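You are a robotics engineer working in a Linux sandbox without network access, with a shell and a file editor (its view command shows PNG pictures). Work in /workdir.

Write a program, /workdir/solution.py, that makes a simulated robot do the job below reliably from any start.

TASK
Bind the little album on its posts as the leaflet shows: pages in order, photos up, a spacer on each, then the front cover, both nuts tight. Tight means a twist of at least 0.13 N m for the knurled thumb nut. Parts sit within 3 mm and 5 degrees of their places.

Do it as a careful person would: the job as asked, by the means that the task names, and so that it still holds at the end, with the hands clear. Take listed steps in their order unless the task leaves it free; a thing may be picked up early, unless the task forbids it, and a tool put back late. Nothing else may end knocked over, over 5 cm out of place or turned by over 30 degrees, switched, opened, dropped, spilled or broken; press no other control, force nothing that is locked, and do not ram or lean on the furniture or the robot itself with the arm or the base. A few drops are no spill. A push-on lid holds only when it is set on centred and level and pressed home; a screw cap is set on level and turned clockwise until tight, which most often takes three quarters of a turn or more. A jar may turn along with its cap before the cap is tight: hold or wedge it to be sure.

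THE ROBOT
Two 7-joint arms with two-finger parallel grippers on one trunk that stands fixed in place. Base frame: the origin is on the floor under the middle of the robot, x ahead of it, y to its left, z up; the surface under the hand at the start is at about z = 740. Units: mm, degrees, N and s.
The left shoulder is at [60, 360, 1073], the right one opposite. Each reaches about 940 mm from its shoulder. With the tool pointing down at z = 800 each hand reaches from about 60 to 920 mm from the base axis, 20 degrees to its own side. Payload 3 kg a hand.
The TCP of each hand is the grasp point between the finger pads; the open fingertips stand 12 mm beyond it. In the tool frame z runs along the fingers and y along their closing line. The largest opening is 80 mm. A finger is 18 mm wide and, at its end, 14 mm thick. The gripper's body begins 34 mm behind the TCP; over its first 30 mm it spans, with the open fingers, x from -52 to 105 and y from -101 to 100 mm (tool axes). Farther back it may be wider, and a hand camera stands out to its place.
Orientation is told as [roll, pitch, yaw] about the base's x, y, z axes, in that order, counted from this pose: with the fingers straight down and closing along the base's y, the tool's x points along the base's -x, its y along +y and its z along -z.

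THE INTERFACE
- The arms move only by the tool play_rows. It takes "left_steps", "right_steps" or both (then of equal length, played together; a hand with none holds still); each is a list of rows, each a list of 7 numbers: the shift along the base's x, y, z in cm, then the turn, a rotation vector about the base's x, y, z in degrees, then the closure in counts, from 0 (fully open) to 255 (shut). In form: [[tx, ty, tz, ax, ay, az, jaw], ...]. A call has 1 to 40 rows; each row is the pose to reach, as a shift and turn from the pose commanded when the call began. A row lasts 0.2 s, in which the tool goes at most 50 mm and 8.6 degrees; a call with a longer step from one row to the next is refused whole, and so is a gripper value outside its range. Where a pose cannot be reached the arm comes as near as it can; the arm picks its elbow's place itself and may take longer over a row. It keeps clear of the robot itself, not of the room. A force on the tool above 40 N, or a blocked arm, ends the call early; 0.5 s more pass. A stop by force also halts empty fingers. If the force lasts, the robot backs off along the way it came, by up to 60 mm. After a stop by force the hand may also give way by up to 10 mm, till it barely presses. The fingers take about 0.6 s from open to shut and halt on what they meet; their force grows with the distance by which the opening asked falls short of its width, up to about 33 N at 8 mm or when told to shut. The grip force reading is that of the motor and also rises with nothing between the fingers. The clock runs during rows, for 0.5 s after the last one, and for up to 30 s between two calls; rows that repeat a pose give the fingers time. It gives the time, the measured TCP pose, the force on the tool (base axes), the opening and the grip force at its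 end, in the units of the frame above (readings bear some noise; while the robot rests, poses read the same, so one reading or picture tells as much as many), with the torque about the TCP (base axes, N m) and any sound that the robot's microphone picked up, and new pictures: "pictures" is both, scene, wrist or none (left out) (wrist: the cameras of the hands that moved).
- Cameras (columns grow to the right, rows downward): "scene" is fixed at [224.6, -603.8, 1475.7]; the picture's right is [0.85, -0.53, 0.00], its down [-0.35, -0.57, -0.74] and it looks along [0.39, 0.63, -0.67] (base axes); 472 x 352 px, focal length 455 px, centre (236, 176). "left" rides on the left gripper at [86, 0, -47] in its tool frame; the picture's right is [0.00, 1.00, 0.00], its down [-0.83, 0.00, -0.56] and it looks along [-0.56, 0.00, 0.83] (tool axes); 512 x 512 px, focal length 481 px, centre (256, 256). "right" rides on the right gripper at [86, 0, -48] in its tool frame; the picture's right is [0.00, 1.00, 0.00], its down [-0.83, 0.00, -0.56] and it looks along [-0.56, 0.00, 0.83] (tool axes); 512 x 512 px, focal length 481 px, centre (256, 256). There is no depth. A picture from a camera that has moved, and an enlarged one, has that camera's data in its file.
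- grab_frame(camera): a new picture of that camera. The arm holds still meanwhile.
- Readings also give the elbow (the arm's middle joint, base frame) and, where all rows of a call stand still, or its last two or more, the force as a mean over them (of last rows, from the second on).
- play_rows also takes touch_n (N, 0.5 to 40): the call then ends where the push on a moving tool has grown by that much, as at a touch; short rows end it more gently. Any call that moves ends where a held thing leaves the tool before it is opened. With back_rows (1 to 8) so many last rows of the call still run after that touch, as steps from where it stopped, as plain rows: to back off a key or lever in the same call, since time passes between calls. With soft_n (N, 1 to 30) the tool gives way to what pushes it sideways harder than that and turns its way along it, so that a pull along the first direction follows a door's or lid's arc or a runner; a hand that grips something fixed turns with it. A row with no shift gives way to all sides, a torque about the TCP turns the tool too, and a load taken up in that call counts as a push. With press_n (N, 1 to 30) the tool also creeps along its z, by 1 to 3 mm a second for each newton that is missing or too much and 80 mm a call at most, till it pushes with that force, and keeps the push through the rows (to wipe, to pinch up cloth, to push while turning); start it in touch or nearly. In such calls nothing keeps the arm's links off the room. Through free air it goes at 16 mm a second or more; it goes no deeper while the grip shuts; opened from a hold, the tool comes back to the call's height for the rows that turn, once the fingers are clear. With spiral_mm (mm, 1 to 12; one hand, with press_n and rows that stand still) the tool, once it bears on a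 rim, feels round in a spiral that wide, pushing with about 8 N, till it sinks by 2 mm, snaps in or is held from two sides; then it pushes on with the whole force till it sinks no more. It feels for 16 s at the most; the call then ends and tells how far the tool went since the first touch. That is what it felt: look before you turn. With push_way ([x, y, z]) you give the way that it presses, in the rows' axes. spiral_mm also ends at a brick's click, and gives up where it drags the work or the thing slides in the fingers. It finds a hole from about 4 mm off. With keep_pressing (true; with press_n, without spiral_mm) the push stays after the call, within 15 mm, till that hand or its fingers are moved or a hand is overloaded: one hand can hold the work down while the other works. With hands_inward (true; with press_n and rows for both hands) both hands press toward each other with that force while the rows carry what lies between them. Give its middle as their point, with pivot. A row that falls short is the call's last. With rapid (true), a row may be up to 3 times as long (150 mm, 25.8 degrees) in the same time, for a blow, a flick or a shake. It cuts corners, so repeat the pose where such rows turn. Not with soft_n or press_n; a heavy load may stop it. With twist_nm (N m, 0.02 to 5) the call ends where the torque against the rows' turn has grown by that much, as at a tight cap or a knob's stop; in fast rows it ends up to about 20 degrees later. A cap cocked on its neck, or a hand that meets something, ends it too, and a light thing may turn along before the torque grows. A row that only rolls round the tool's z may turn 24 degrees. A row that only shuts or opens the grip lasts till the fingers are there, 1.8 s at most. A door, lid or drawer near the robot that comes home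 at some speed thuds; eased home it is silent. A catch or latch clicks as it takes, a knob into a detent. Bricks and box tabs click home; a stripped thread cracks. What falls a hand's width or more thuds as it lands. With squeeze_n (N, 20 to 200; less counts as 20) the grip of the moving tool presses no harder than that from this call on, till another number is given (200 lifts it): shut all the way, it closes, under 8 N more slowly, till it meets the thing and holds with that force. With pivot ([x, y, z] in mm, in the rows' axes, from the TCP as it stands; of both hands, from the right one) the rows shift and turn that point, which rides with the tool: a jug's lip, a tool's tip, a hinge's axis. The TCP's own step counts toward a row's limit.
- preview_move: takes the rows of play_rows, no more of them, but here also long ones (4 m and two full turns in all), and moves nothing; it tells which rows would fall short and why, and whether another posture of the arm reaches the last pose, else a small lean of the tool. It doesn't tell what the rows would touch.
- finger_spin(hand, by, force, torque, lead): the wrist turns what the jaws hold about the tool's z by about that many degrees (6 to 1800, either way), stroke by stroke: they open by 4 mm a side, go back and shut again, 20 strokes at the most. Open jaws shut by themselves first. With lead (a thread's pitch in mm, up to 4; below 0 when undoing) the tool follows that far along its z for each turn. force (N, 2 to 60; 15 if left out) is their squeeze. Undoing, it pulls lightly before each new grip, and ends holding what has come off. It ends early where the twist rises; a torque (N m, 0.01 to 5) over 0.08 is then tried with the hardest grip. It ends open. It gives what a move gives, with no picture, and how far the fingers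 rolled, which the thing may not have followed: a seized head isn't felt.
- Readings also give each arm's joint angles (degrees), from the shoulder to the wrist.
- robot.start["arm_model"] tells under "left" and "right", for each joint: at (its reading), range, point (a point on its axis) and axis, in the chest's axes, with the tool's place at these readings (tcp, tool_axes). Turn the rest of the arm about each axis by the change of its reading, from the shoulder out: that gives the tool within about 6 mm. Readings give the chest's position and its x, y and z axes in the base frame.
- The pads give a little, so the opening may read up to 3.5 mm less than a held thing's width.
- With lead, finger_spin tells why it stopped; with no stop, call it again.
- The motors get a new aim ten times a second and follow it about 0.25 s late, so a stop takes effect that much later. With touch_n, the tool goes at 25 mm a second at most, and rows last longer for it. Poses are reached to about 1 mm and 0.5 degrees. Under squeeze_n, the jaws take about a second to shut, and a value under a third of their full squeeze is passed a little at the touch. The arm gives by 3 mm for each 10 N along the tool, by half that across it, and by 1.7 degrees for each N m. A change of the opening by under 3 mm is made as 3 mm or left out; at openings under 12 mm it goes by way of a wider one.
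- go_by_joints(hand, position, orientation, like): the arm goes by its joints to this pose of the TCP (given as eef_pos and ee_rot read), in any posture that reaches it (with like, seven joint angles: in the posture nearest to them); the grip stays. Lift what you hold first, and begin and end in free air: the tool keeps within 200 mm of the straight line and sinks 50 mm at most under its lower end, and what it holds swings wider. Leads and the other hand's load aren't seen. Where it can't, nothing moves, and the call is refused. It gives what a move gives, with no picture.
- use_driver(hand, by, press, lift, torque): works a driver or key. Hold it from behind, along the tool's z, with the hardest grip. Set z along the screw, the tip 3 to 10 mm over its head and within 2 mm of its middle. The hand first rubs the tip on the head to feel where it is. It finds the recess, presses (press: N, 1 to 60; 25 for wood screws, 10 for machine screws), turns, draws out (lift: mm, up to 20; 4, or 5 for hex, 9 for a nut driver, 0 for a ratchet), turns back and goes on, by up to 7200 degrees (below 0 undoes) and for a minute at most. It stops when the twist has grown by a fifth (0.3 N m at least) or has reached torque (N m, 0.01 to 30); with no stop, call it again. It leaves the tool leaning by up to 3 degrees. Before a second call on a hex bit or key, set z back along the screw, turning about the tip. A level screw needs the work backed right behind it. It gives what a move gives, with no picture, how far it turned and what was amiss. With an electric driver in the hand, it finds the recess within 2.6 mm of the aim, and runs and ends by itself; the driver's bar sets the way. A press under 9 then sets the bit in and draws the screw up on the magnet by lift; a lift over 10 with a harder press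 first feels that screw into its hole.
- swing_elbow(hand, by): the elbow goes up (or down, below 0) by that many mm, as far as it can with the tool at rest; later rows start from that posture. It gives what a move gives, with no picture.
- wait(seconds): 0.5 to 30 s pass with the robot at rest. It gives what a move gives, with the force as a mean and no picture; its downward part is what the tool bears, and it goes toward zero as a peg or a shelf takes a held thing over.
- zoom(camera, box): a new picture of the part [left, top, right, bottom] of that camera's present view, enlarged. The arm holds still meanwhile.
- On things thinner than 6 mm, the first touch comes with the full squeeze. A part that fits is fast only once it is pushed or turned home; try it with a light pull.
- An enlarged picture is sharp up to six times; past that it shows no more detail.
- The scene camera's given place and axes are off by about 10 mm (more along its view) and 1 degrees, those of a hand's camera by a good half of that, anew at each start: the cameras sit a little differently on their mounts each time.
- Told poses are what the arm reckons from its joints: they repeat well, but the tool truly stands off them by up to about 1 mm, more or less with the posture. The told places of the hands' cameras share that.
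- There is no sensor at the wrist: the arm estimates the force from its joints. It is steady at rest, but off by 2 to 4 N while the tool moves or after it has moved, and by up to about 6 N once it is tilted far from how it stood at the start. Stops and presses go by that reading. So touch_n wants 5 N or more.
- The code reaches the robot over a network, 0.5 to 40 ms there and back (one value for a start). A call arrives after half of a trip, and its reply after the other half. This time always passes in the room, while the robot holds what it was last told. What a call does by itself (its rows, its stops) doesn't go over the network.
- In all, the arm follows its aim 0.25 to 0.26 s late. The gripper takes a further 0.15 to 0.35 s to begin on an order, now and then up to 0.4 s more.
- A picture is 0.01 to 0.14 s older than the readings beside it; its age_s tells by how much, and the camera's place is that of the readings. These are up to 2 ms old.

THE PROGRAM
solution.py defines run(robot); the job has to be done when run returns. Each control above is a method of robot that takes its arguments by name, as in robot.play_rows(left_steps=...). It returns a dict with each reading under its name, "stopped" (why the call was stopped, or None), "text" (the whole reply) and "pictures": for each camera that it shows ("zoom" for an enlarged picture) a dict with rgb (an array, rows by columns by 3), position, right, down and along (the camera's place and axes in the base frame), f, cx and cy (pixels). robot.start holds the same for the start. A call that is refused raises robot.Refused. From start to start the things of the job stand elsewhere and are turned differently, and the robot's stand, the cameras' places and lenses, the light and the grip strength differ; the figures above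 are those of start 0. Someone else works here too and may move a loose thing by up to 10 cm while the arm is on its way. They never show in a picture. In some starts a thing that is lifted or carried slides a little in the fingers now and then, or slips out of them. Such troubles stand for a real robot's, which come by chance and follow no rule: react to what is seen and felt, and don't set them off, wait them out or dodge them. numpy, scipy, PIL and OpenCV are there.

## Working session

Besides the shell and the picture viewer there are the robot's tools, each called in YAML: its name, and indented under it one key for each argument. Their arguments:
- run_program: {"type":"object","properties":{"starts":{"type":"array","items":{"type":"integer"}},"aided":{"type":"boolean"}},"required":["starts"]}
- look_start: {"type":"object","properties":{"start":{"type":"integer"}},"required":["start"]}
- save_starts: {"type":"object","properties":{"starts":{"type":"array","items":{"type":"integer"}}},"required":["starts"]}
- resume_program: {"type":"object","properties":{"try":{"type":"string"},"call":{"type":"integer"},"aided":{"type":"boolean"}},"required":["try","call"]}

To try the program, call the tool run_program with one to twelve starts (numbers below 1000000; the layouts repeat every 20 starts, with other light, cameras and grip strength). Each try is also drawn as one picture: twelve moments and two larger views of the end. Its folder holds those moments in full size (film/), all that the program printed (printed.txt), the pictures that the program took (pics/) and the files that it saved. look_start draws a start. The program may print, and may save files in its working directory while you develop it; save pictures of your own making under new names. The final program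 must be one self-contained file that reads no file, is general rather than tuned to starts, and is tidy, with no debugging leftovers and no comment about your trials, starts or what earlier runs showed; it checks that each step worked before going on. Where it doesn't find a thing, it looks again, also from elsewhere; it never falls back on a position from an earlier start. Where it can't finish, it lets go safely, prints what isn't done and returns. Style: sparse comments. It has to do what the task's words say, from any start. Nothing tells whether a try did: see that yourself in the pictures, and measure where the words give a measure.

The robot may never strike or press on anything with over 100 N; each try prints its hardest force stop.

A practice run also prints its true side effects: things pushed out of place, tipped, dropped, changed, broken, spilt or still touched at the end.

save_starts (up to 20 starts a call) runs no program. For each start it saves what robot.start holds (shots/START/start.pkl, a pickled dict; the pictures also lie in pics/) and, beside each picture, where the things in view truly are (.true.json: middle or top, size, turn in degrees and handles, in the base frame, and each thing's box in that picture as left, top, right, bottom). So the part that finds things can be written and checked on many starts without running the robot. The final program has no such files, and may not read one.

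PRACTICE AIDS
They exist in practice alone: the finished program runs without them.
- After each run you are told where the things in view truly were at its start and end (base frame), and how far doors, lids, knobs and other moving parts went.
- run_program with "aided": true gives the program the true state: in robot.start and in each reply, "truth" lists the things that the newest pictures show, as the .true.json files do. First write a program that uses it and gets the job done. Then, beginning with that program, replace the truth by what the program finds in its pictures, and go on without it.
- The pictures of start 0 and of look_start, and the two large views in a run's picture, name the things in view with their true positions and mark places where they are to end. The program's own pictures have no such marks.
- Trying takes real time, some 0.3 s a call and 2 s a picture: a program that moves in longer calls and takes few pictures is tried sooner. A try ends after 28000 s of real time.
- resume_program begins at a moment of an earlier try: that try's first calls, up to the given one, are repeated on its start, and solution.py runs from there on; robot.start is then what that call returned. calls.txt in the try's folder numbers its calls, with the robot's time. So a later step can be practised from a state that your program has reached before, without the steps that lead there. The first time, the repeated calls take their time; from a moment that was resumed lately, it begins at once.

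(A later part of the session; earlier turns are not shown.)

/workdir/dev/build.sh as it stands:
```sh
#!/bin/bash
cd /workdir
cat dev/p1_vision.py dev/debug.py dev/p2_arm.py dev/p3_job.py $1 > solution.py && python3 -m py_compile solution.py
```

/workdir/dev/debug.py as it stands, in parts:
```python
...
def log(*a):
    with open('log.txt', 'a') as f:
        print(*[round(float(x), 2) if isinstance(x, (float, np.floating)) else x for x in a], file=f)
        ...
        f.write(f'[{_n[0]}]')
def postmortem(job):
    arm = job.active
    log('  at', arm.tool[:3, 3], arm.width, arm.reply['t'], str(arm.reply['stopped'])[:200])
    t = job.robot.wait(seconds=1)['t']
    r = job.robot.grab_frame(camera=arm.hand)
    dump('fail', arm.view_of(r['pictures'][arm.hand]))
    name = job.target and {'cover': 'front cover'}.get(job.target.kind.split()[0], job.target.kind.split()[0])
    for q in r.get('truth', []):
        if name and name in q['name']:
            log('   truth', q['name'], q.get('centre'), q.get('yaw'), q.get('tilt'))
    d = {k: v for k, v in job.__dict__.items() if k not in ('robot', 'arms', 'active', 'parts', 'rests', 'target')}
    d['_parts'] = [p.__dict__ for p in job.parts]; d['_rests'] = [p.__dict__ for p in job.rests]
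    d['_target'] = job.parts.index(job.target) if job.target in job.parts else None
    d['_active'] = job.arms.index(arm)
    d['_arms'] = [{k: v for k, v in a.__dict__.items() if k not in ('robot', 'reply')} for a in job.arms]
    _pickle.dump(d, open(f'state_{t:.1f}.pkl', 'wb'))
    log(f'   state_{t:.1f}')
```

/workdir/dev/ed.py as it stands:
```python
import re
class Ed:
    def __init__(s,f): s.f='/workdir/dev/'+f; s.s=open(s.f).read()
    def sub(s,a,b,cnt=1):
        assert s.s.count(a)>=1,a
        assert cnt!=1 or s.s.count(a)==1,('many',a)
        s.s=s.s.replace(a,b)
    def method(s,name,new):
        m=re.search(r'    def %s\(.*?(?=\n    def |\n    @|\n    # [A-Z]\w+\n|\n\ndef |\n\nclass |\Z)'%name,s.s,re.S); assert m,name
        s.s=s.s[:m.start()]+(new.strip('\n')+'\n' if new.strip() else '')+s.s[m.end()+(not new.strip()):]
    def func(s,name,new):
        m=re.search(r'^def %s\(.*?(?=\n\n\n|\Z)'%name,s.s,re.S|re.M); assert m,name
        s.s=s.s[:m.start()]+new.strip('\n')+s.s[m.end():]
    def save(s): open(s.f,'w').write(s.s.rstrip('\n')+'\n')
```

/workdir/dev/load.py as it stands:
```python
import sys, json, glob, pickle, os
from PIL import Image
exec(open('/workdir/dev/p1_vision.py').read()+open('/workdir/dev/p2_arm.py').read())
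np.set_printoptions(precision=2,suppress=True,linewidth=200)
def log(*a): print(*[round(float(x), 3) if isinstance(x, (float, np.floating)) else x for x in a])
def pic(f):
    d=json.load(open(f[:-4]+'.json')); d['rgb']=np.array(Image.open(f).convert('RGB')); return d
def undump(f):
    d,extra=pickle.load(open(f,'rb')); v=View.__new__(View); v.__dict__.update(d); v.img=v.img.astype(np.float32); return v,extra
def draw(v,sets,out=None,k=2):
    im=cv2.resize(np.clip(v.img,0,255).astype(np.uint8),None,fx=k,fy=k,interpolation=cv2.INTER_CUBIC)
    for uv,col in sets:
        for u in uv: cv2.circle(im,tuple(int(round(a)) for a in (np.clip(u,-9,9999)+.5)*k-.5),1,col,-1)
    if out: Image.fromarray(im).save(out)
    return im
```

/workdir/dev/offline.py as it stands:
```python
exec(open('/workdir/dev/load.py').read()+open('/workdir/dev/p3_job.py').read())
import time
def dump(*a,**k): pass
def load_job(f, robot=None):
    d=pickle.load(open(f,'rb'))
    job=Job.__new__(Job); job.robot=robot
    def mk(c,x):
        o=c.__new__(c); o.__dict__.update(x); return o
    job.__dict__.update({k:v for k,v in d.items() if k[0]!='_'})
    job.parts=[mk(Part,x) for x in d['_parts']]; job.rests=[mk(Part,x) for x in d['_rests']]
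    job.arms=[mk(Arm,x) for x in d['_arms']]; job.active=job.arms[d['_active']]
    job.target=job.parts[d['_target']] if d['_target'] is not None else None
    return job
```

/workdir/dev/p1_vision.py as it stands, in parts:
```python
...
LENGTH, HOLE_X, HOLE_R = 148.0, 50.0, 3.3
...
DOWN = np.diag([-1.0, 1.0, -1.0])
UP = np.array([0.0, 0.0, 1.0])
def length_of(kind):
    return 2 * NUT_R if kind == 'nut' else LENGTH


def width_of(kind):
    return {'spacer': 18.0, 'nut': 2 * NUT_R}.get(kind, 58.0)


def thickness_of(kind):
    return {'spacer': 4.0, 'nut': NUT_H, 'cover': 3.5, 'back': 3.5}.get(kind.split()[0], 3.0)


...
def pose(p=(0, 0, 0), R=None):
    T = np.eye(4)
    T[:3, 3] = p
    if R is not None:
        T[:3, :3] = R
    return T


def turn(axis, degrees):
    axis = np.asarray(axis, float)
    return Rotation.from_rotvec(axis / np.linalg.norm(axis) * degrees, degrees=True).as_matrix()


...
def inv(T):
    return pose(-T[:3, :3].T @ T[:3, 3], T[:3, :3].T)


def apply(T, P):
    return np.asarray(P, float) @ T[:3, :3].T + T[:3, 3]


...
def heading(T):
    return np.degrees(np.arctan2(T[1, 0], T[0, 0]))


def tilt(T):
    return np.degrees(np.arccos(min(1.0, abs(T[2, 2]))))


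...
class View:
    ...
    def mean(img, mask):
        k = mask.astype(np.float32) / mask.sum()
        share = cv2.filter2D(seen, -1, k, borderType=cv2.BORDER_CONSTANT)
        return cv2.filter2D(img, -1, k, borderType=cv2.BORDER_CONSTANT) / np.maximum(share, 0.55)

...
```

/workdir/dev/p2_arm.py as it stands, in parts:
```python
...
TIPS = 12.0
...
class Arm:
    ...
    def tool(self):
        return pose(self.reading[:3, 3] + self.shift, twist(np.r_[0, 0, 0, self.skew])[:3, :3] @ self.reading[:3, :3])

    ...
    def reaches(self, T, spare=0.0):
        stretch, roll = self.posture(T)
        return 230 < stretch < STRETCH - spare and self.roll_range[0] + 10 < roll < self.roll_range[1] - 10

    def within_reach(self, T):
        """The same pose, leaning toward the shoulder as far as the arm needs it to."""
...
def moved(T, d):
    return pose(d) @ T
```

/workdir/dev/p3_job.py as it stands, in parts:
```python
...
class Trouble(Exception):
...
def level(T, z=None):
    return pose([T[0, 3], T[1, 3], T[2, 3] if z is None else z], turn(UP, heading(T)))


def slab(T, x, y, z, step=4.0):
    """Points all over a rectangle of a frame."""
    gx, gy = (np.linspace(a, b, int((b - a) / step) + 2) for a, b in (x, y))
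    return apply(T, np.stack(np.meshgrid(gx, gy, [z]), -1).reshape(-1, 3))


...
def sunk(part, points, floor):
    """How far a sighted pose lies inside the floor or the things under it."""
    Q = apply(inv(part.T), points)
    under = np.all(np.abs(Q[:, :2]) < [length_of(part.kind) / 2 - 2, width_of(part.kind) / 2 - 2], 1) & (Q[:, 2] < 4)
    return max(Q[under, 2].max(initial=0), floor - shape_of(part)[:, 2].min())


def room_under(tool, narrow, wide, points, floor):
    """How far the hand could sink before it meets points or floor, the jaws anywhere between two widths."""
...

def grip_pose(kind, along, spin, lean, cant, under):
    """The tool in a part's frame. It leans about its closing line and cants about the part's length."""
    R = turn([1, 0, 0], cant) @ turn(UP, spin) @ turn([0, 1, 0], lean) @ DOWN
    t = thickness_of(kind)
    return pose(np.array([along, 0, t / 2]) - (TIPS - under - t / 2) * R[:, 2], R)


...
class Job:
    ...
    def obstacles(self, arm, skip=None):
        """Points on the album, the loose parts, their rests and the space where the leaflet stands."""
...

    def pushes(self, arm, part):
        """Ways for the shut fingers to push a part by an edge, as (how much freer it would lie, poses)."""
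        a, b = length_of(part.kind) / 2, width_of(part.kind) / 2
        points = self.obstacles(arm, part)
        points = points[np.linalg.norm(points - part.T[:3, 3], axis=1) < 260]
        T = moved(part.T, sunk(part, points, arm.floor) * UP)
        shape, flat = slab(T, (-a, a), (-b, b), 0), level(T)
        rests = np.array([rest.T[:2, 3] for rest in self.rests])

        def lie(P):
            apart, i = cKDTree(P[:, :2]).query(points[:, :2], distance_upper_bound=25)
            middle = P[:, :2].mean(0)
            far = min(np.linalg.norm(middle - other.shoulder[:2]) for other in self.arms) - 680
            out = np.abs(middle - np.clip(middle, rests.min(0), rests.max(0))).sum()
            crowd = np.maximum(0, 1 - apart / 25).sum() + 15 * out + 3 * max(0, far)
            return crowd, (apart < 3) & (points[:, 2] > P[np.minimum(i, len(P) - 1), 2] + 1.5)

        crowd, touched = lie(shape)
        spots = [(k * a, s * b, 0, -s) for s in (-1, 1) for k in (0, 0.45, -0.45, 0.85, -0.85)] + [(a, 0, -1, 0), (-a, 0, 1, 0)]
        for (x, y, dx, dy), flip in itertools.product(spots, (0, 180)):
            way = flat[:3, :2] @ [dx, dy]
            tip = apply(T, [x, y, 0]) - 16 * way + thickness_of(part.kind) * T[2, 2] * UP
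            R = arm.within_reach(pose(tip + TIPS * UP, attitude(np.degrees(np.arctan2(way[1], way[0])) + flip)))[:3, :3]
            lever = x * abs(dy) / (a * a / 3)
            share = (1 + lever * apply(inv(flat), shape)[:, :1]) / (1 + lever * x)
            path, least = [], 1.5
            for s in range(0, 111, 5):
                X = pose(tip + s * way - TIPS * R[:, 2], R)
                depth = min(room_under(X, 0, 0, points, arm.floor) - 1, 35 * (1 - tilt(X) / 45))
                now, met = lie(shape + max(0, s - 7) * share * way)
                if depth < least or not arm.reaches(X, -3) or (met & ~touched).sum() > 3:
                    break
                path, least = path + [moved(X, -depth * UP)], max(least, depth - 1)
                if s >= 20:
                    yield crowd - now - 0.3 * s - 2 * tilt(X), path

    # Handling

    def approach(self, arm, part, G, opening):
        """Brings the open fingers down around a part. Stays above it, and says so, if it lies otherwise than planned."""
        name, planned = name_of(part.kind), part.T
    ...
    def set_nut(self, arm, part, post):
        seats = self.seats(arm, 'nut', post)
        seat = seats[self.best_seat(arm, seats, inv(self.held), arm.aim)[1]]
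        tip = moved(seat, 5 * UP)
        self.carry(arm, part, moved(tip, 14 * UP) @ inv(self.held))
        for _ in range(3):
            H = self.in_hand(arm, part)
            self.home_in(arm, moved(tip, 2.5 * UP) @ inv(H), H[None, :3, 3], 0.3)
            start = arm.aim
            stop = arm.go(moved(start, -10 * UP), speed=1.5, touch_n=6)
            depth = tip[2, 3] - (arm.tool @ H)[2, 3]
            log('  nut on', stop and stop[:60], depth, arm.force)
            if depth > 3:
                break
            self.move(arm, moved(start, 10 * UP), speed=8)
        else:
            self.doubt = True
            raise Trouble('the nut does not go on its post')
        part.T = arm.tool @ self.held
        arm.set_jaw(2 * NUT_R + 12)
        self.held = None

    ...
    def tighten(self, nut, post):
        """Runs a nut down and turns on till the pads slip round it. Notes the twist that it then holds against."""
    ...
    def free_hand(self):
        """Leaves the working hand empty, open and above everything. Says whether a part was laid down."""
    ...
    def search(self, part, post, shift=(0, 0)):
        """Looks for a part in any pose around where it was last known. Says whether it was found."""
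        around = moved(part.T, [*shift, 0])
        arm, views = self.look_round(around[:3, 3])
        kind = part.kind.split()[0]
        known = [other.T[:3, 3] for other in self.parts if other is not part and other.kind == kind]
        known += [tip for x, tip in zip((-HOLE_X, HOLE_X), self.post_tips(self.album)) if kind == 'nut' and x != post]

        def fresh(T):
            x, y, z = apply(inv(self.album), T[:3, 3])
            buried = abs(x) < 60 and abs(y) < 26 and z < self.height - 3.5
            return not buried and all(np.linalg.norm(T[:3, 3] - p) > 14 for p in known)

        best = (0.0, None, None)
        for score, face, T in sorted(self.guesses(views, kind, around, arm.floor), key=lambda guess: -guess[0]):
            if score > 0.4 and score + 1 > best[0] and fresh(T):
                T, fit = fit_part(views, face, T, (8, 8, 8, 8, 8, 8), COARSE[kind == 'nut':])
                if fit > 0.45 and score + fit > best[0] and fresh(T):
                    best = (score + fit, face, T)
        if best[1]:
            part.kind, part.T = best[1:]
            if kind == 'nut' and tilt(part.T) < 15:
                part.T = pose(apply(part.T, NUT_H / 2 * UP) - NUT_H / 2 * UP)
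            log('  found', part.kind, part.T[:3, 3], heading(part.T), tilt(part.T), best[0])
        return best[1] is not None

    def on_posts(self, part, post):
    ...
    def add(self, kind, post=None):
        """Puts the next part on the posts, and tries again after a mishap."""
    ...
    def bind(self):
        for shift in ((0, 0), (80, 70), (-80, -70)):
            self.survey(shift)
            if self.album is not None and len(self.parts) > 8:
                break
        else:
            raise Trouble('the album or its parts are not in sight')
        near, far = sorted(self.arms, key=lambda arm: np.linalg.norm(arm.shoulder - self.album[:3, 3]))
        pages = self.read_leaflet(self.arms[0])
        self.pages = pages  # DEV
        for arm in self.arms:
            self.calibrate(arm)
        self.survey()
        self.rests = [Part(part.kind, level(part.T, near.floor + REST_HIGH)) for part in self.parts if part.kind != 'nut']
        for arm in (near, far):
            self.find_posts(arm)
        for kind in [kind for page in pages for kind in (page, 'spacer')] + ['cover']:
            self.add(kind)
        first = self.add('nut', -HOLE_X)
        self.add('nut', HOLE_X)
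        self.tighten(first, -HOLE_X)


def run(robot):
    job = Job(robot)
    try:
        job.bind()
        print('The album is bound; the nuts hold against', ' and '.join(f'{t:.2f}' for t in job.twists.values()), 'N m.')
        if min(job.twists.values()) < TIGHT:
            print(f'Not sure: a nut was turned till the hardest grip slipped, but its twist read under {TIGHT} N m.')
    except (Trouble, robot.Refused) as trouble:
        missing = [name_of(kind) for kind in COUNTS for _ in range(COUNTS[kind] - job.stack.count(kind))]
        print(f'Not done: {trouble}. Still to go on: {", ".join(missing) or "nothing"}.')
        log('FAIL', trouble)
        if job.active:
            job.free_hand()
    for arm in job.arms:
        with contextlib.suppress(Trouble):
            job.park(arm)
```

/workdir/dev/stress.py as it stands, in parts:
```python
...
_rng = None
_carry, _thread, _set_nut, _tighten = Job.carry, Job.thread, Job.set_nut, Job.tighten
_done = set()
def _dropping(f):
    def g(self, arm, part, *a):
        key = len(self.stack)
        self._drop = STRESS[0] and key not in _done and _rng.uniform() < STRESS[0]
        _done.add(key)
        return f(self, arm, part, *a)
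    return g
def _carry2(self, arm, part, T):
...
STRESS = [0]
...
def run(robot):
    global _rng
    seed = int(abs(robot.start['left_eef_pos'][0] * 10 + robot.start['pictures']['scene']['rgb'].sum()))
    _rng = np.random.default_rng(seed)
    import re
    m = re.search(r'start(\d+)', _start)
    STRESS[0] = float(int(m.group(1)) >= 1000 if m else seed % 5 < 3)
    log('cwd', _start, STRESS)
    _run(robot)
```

View /tmp/m.png

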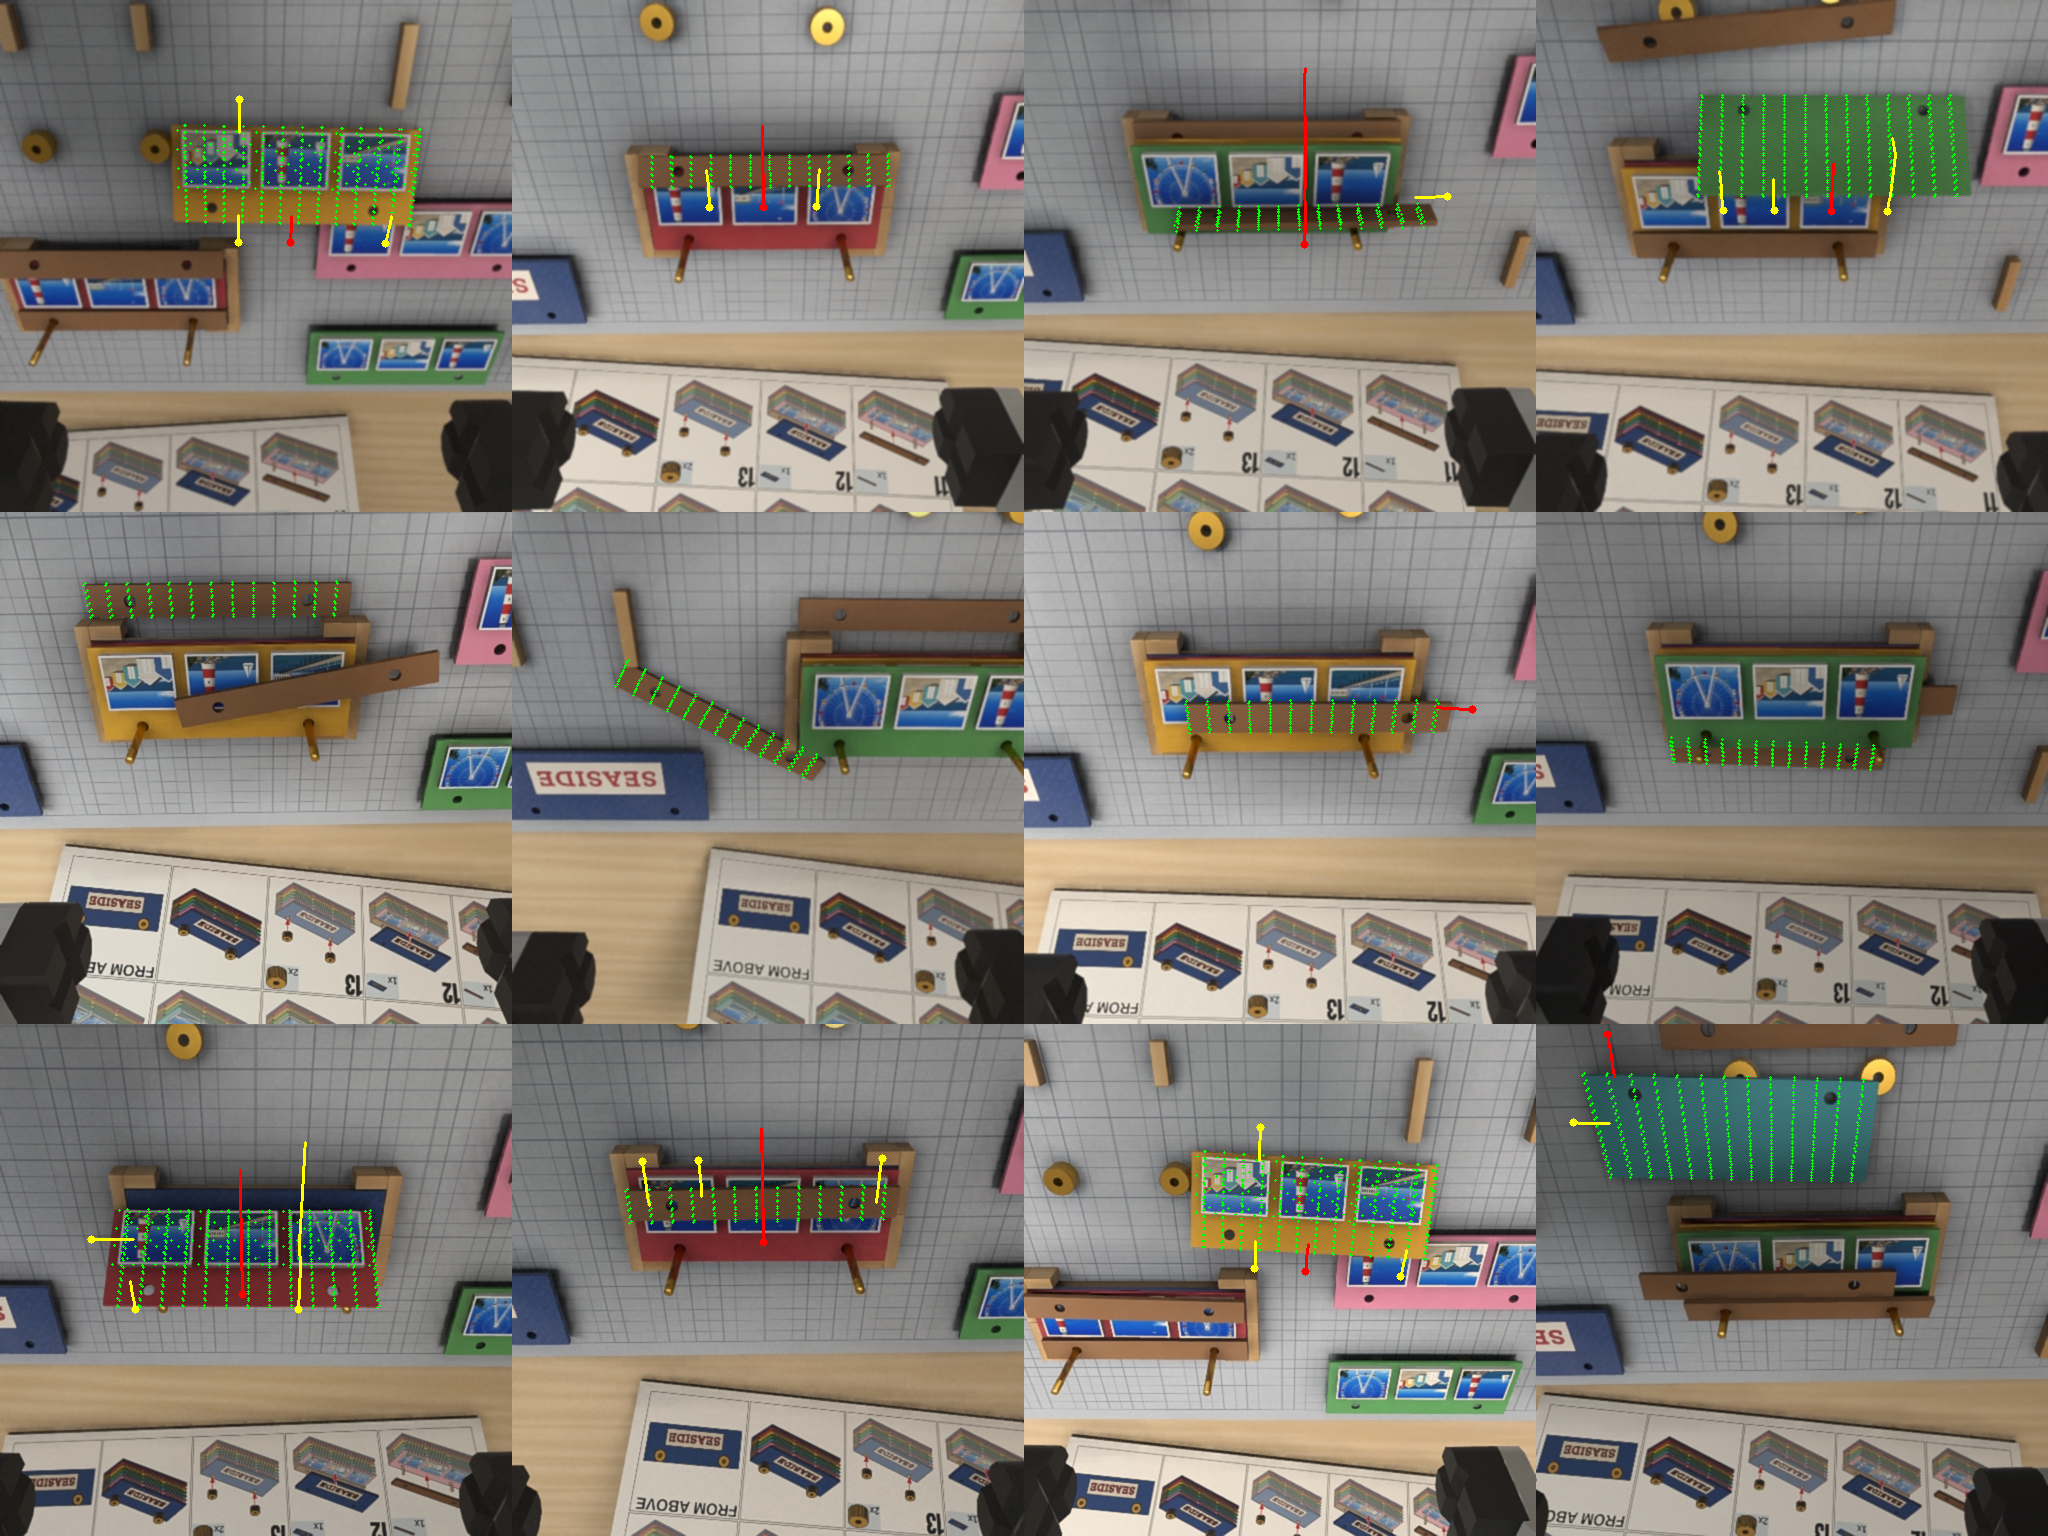

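```bash
cd /workdir; python3 - <<'E'
import sys
sys.path.insert(0,'dev')
from ed import Ed
e=Ed('p3_job.py')
e.sub('''def grip_pose(''','''def lowered(tool, points, floor, most):
    """A pose of the shut hand, let down toward points or floor by `most` at the most, and how far that is."""
    depth = 0.0
    for _ in range(5):
        room = room_under(moved(tool, -depth * UP), 0, 0, points, floor) - 1
        if abs(room) < 0.3 or room > 0 and depth == most:
            return moved(tool, -depth * UP), depth
        depth = min(most, depth + room * -tool[2, 2])
    return tool, -np.inf


def grip_pose(''')
e.method('pushes','''
    def pushes(self, arm, part):
        """Ways for the shut fingers to push a part by an edge, as (how much freer it would lie, poses)."""
        a, b = length_of(part.kind) / 2, width_of(part.kind) / 2
        points = self.obstacles(arm, part)
        points = points[np.linalg.norm(points - part.T[:3, 3], axis=1) < 260]
        T = moved(part.T, sunk(part, points, arm.floor) * UP)
        shape, flat = slab(T, (-a, a), (-b, b), 0), level(T)
        rests = np.array([rest.T[:2, 3] for rest in self.rests])

        def lie(P):
            """How hemmed in the part would be at points P, and which obstacles it would be up against."""
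            apart, i = cKDTree(P[:, :2]).query(points[:, :2], distance_upper_bound=40)
            middle = P[:, :2].mean(0)
            far = min(np.linalg.norm(middle - other.shoulder[:2]) for other in self.arms) - 680
            out = np.abs(middle - np.clip(middle, rests.min(0), rests.max(0))).sum()
            crowd = np.maximum(0, 1 - apart / 40).sum() + 15 * out + 3 * max(0, far)
            return crowd, (apart < 3) & (points[:, 2] > P[np.minimum(i, len(P) - 1), 2] + 1.5)

        before, touched = lie(shape)
        spots = [(k * a, s * b, 0, -s) for s in (-1, 1) for k in (0, 0.45, -0.45, 0.85, -0.85)]
        for x, y, dx, dy in spots + [(a, 0, -1, 0), (-a, 0, 1, 0)]:
            way, edge = flat[:3, :2] @ [dx, dy], apply(T, [x, y, 0]) + thickness_of(part.kind) * T[2, 2] * UP
            lever = x * abs(dy) / (a * a / 3)
            share = (1 + lever * apply(inv(flat), shape)[:, :1]) / (1 + lever * x)
            gains = []
            for s in range(0, 106, 5):
                crowd, met = lie(shape + s * share * way)
                gains.append(before - crowd - 0.3 * s)
                if (met & ~touched).sum() > 3 and s > 5:
                    break
            for yaw, lean in itertools.product(range(0, 360, 90), (0, -15, -30)):
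                R = turn(UP, heading(flat) + yaw) @ turn([0, 1, 0], -lean) @ DOWN
                R = arm.within_reach(pose(edge + TIPS * UP, R))[:3, :3]
                tips = np.array([(u, v, TIPS) for u in (-9, 9) for v in (-14, 14)]) @ R.T
                low = tips[tips[:, 2] < tips[:, 2].min() + 2].mean(0)
                X = pose(edge - low - (((tips - low) @ way).max() + 7) * way, R)
                path, least = [], 1.5
                for i in range(len(gains) + 1):
                    step, depth = lowered(moved(X, 5 * i * way), points, arm.floor, 20 - 0.45 * tilt(X))
                    if depth < least or not arm.reaches(step, -3) or not path and room_under(step, 0, 0, shape, 0) < 0:
                        break
                    path, least = path + [step], max(least, depth - 1)
                    if i >= 3:
                        yield gains[i - 1] - 2 * tilt(X), path
''')
e.sub("""(0, -15, -30)):
                R = turn(UP, heading(flat) + yaw) @ turn([0, 1, 0], -lean) @ DOWN""","""(0, 15, 30)):
                R = turn(UP, heading(flat) + yaw) @ turn([0, 1, 0], lean) @ DOWN""")
e.save()
E
python3 -c "
exec(open('/workdir/dev/offline.py').read())
print(turn([0,1,0],30)@DOWN)"
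R=runs/023_start; python3 dev/shove_test.py ${R}1004:v045 ${R}1005:v099 ${R}1005:v032 ${R}1008:v072 ${R}1013:v099 ${R}1013:v064 ${R}1014:v097 ${R}1014:v062 ${R}1016:v019 ${R}1017:v060 ${R}1017:v047 ${R}1019:v109
```

```text
[[-0.87  0.   -0.5 ]
 [ 0.    1.    0.  ]
 [ 0.5   0.   -0.87]]
start1004 v045 yellow [648.61 -51.77 764.52] 19 plan None 427 0 1
     247 right [697.77 -19.49 773.42] [677.77 -19.07 773.42] 0
     247 right [692.77 -19.38 772.  ] [672.77 -18.96 772.3 ] 0
     232 right [697.07 -52.78 773.42] [677.07 -52.36 773.42] 0
     232 right [692.07 -52.68 756.67] [672.07 -52.26 756.67] 0
start1005 v032 spacer [708.36 -69.07 776.06] 36 plan None 241 0 1
     1009 right [731.62 -69.12 777.85] [676.62 -69.   764.61] 0
     1009 right [736.62 -69.13 777.85] [681.62 -69.01 773.35] 0
     979 right [731.31 -69.12 779.8 ] [676.31 -69.   773.69] 15
     949 right [730.41 -69.12 782.61] [675.42 -69.   782.61] 30
start1005 v099 spacer [749.93 -47.08 798.54] 85 plan None 403 0 2
     1076 right [766.66 -46.89 799.35] [671.67 -48.   787.84] 0
     1046 right [771.76 -55.52 796.92] [676.77 -56.64 796.92] 15
     1046 right [766.36 -46.89 802.31] [671.36 -48.01 796.92] 15
     1046 right [771.56 -38.14 796.92] [676.57 -39.25 796.92] 15
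start1008 v072 green underside [695.58 -25.94 774.93] 45 plan None 344 0 1
     239 right [696.04  69.06 772.91] [695.5  -40.94 772.79] 0
     213 right [731.94 -26.06 784.29] [701.94 -25.91 784.29] 0
     153 right [730.73 -26.05 795.68] [700.73 -25.9  795.68] 30
     152 right [737.1    7.22 784.29] [697.1    7.41 784.29] 0
start1013 v064 spacer [588.45 -21.93 754.4 ] 0 plan None 100 5 1
     242 right [579.65  73.06 756.75] [579.76 -26.94 756.75] 15
     22 right [ 579.86 -116.94  756.76] [579.81 -71.94 756.76] 15
     -129 right [563.52 -84.86 754.28] [578.52 -84.84 754.28] 0
     -142 right [563.38  40.94 754.28] [578.38  40.96 754.28] 0
start1013 v099 spacer [ 662.25 -140.96  750.9 ] 6 plan ('right', array([-54. ,   0. ,  12.6]), array([ 0.,  0., -1.]), True) 26 2 1
     11 right [ 655.95 -210.34  754.28] [ 643.04 -202.69  754.28] 0
     11 right [ 651.65 -207.79  754.28] [ 638.74 -200.14  754.28] 0
     -8 right [ 636.49 -125.68  754.28] [ 649.4  -133.33  754.28] 0
     -19 right [ 651.51 -217.82  756.78] [ 638.61 -210.17  756.78] 15
start1014 v062 spacer [736.73  51.14 783.9 ] 2 plan ('left', array([ 0. ,  0. , 12.6]), array([ 0.,  0., -1.]), True) 287 3 2
     1375 left [766.67  43.15 789.37] [681.67  43.72 789.37] 30
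     745 left [736.09 -43.85 784.39] [736.83  66.14 784.39] 0
     727 left [727.18 -43.88 786.51] [727.92  66.11 786.54] 9
     685 right [743.89 -43.91 789.05] [744.62  66.09 789.63] 30
start1014 v097 spacer [789.88  21.09 754.55] 2 plan None 0 3 2
start1016 v019 red [587.1  -76.61 793.93] 55 plan None 1091 0 2
     1163 right [619.59 -76.65 799.49] [524.59 -76.56 799.49] 0
     1163 right [624.59 -76.66 799.49] [529.59 -76.57 799.49] 0
     1133 right [624.6  -67.96 808.57] [529.6  -67.88 808.57] 15
     1133 right [619.29 -76.65 808.57] [524.29 -76.56 808.57] 15
start1017 v047 spacer [672.77 -20.57 776.24] 11 plan ('right', array([ 0. ,  0. , 12.6]), array([ 0.,  0., -1.]), True) 356 1 1
     1334 right [702.61 -20.33 776.59] [632.61 -20.88 772.09] 0
     1334 right [697.61 -20.37 776.59] [627.61 -20.92 762.72] 0
     724 right [702.93 -61.42 780.85] [592.94 -62.29 780.85] 30
     527 left [702.17  34.77 782.02] [612.18  34.06 781.56] 30
start1017 v060 yellow [596.74  97.27 764.17] 20 plan None 449 0 1
     251 right [642.06 127.77 772.59] [622.1  129.04 773.02] 0
     251 right [647.05 127.45 772.59] [627.09 128.72 773.02] 0
     221 left [647.6  136.13 775.25] [627.64 137.39 775.23] 15
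     219 right [643.94 157.31 772.42] [618.99 158.89 772.82] 0
start1019 v109 teal underside [506.98  -9.02 762.46] 10 plan ('left', array([-61.09,   0.  ,  11.01]), array([ 0.31, -0.  , -0.95]), False) 362 3 1
     168 right [509.89  85.93 755.89] [507.9   20.96 755.89] 0
     138 right [518.58  85.66 758.23] [516.59  20.7  758.23] 15
     108 right [517.68  85.69 763.64] [515.69  20.72 763.64] 30
     -10 right [460.48 -70.52 755.89] [475.47 -70.98 755.89] 0
```

View /tmp/m.png

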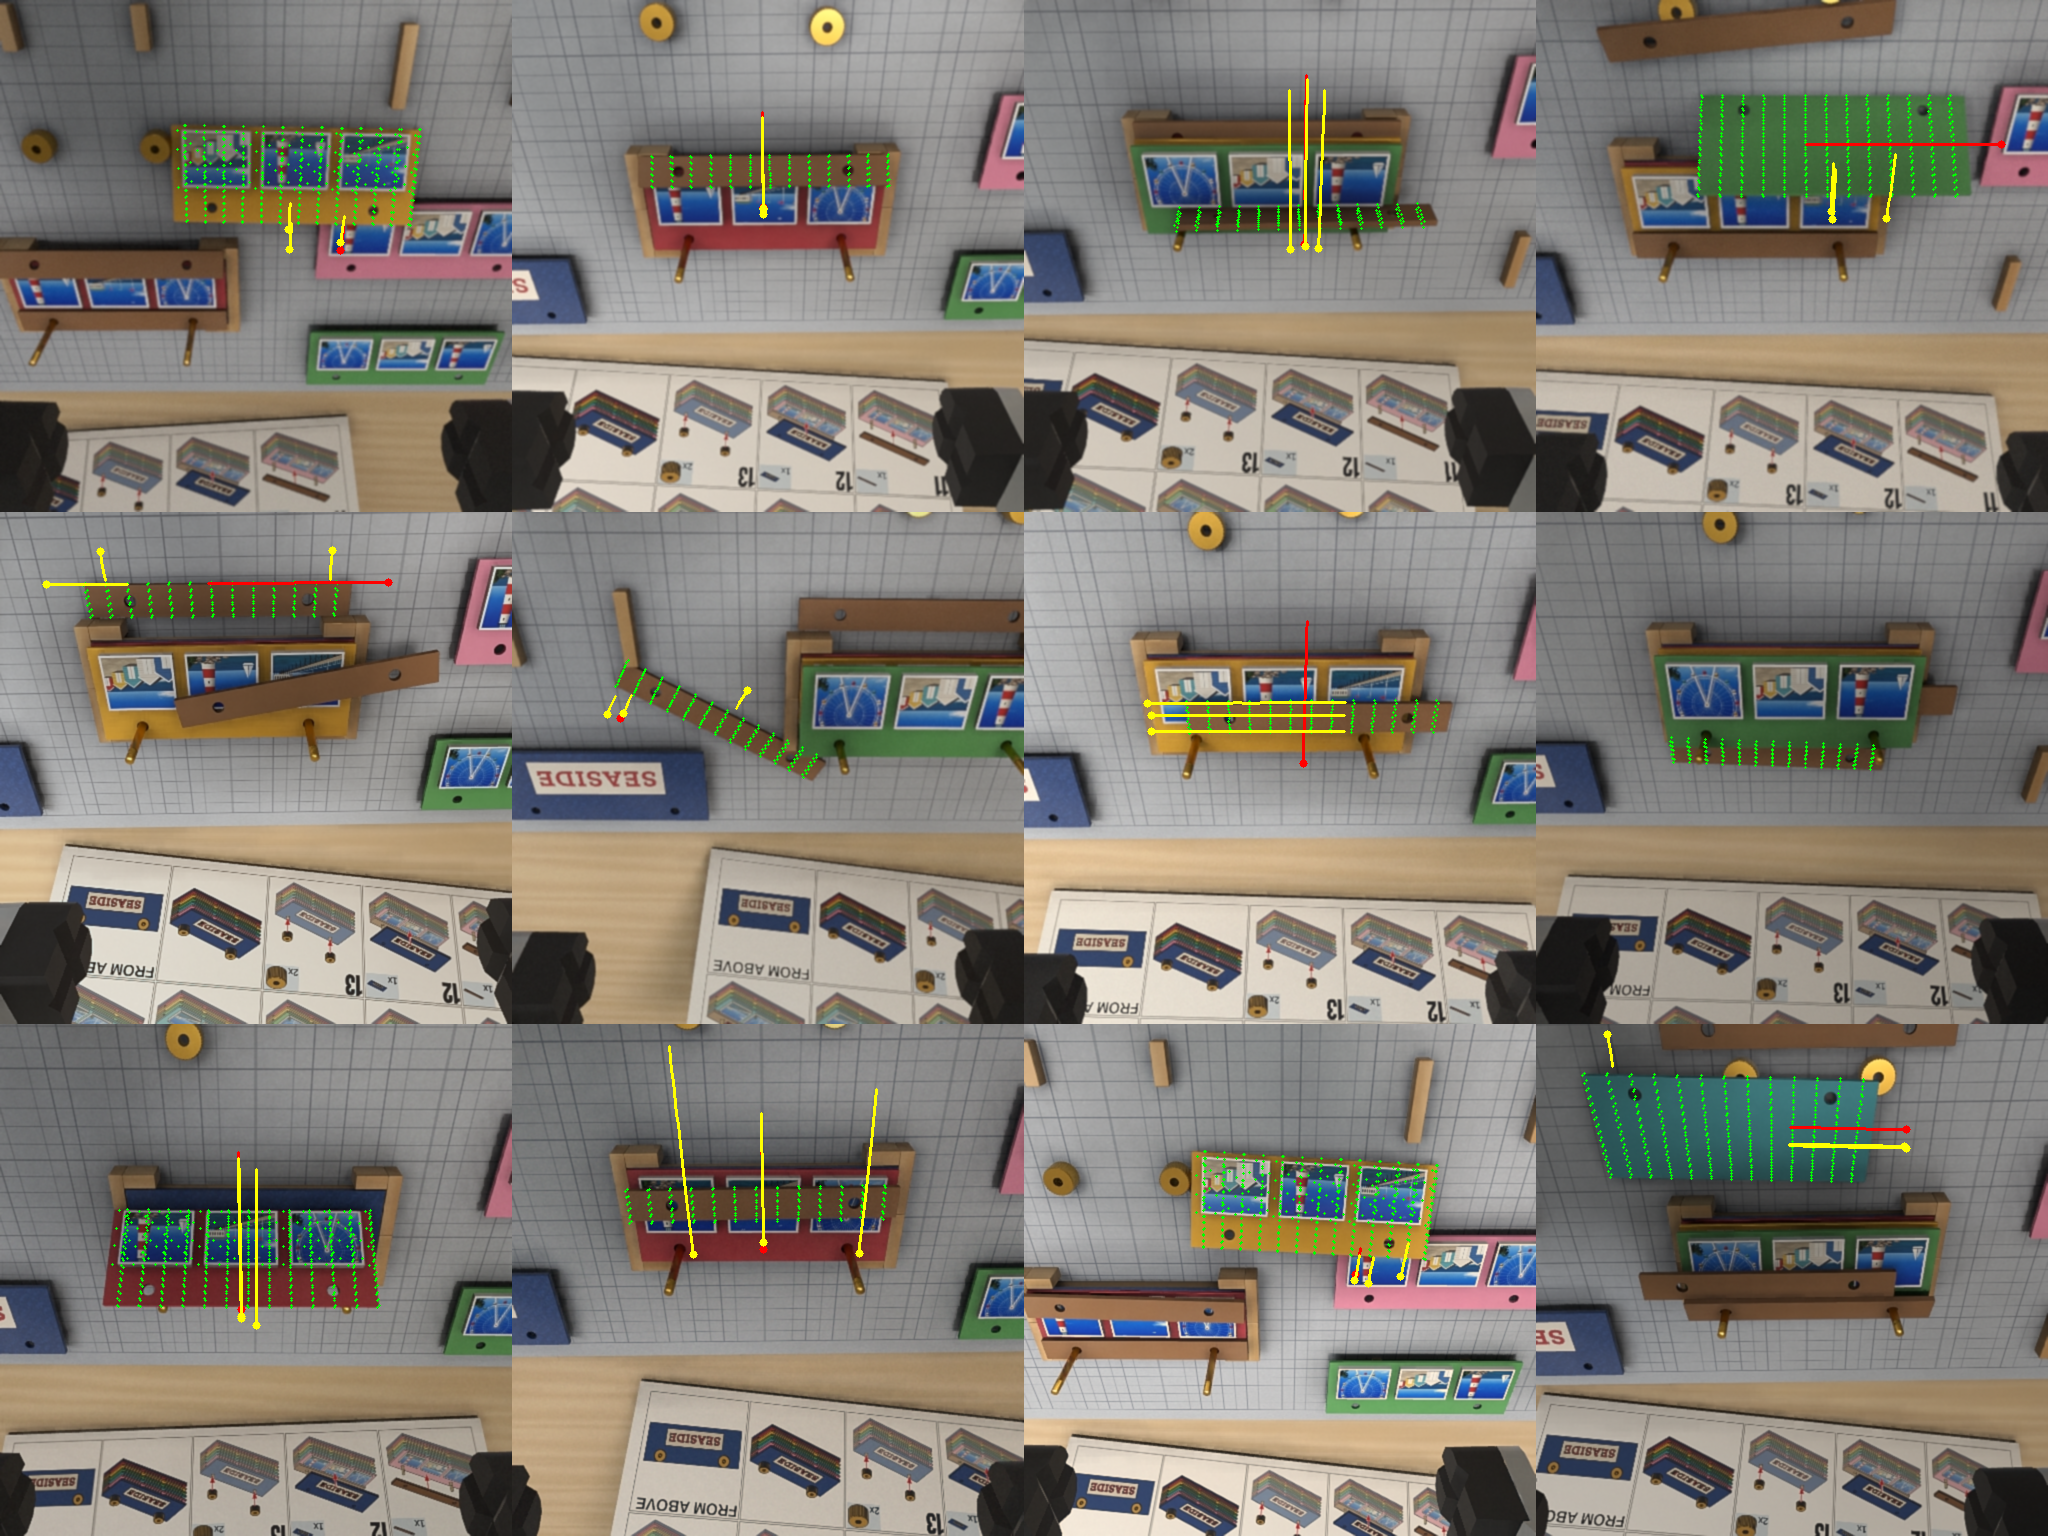

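```bash
cd /workdir; python3 - <<'E'
import sys
sys.path.insert(0,'dev')
from ed import Ed
e=Ed('p3_job.py')
e.sub("""            for yaw, lean in itertools.product(range(0, 360, 90), (0, 15, 30)):
""","""            for yaw, lean, aside in itertools.product(range(0, 360, 90), (0, 15, 30), {0, dx, -dx}):
""")
e.sub("""                low = tips[tips[:, 2] < tips[:, 2].min() + 2].mean(0)
                X = pose(edge - low - (((tips - low) @ way).max() + 7) * way, R)
""","""                low = tips[tips[:, 2] < tips[:, 2].min() + 2]
                middle = low.mean(0)
                shift = aside * (((low - middle) @ flat[:3, 1]).max() + b - 7) * flat[:3, 1]
                X = pose(edge + shift - middle - (((tips - middle) @ way).max() + 7) * way, R)
""")
e.sub("yield gains[i - 1] - 2 * tilt(X), path","yield gains[i - 1] - 2 * tilt(X) - 30 * abs(aside), path")
e.save()
E
R=runs/023_start; python3 dev/shove_test.py ${R}1014:v097 ${R}1013:v064; cat > /tmp/a.py <<'E'
exec(open('/workdir/dev/offline.py').read())
job=load_job('runs/023_start1014/'+sorted(f for f in os.listdir('runs/023_start1014') if f.startswith('state'))[0])
print(job.album[:3,3], job.height, [(p.kind,p.T[:2,3]) for p in job.parts])
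E
python3 /tmp/a.py
```

```text
start1013 v064 spacer [588.45 -21.93 754.4 ] 0 plan None 227 4 1
     242 right [577.35  73.06 754.28] [577.46 -26.94 754.28] 0
     242 right [579.65  73.06 756.75] [579.76 -26.94 756.75] 15
     212 right [577.65  73.06 756.75] [577.76 -26.94 756.75] 15
     22 right [ 577.56 -116.94  754.28] [577.51 -71.94 754.28] 0
start1014 v097 spacer [789.88  21.09 754.55] 2 plan None 4 2 2
     -60 right [802.2  -68.29 759.51] [803.44 -38.31 759.51] 30
[735.7   28.71 765.94] 27.5 [('pink', array([695.69, 240.17])), ('cover', array([ 805.15, -180.25])), ('spacer', array([788.31,  20.84])), ('nut', array([629.85,  64.15])), ('nut', array([643.45,  -6.72]))]
```

```bash
cd /workdir; grep cwd runs/023_start1004/log.txt; python3 - <<'E'
import sys
sys.path.insert(0,'dev')
from ed import Ed
e=Ed('p3_job.py')
e.sub("""        self.tighten(first, -HOLE_X)
""","""        for _ in range(3):
            try:
                return self.tighten(first, -HOLE_X)
            except Trouble as trouble:
                print(f'Trying again: {trouble}.')
                self.free_hand()
        raise Trouble('the first nut could not be checked once the second was tight')
""")
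e.sub("""    except (Trouble, robot.Refused) as trouble:
""","""    except Exception as trouble:
        log(__import__('traceback').format_exc())
""")
e.save()
e=Ed('stress.py')
e.sub("""        key = len(self.stack)
        self._drop = STRESS[0] and key not in _done and _rng.uniform() < STRESS[0]
        _done.add(key)
""","""        key = len(self.stack)
        most = 1 if STRESS[0] == 1 else {'nut': 3, 'cover': 2}.get(part.kind, 0)
        self._drop = STRESS[0] and _done.count(key) < most and _rng.uniform() < 2
        _done.append(key)
""")
e.sub("_done = set()","_done = []")
e.sub("STRESS[0] = float(int(m.group(1)) >= 1000 if m else seed % 5 < 3)","STRESS[0] = int(m.group(1)) // 1000 if m else 1 + (seed % 3 == 0)")
e.save()
e=Ed('debug.py')
e.sub("""def postmortem(job):""","""def truth(job):
    r = job.robot.grab_frame(camera=job.active.hand)
    name = job.target and {'cover': 'front cover'}.get(job.target.kind.split()[0], job.target.kind.split()[0])
    qs = [q for q in r.get('truth', []) if name and name in q['name']]
    for q in sorted(qs, key=lambda q: np.linalg.norm(np.array(q['centre']) - job.target.T[:3, 3]))[:1]:
        log('   true', q['name'], q.get('centre'), q.get('yaw'), q.get('tilt'))
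def postmortem(job):""")
e.save()
e=Ed('p3_job.py')
e.sub("""            log('  found', part.kind, part.T[:3, 3], heading(part.T), tilt(part.T), best[0])
""","""            log('  found', part.kind, part.T[:3, 3], heading(part.T), tilt(part.T), best[0])
        truth(self)  # DEV
""")
e.save()
E
sed -i 's/^def dump(\*a,\*\*k): pass/def dump(*a,**k): pass\ndef truth(j): pass/' dev/offline.py; dev/build.sh dev/stress.py
```

```text
cwd /workdir/runs/023_start1004 [1.0]
```

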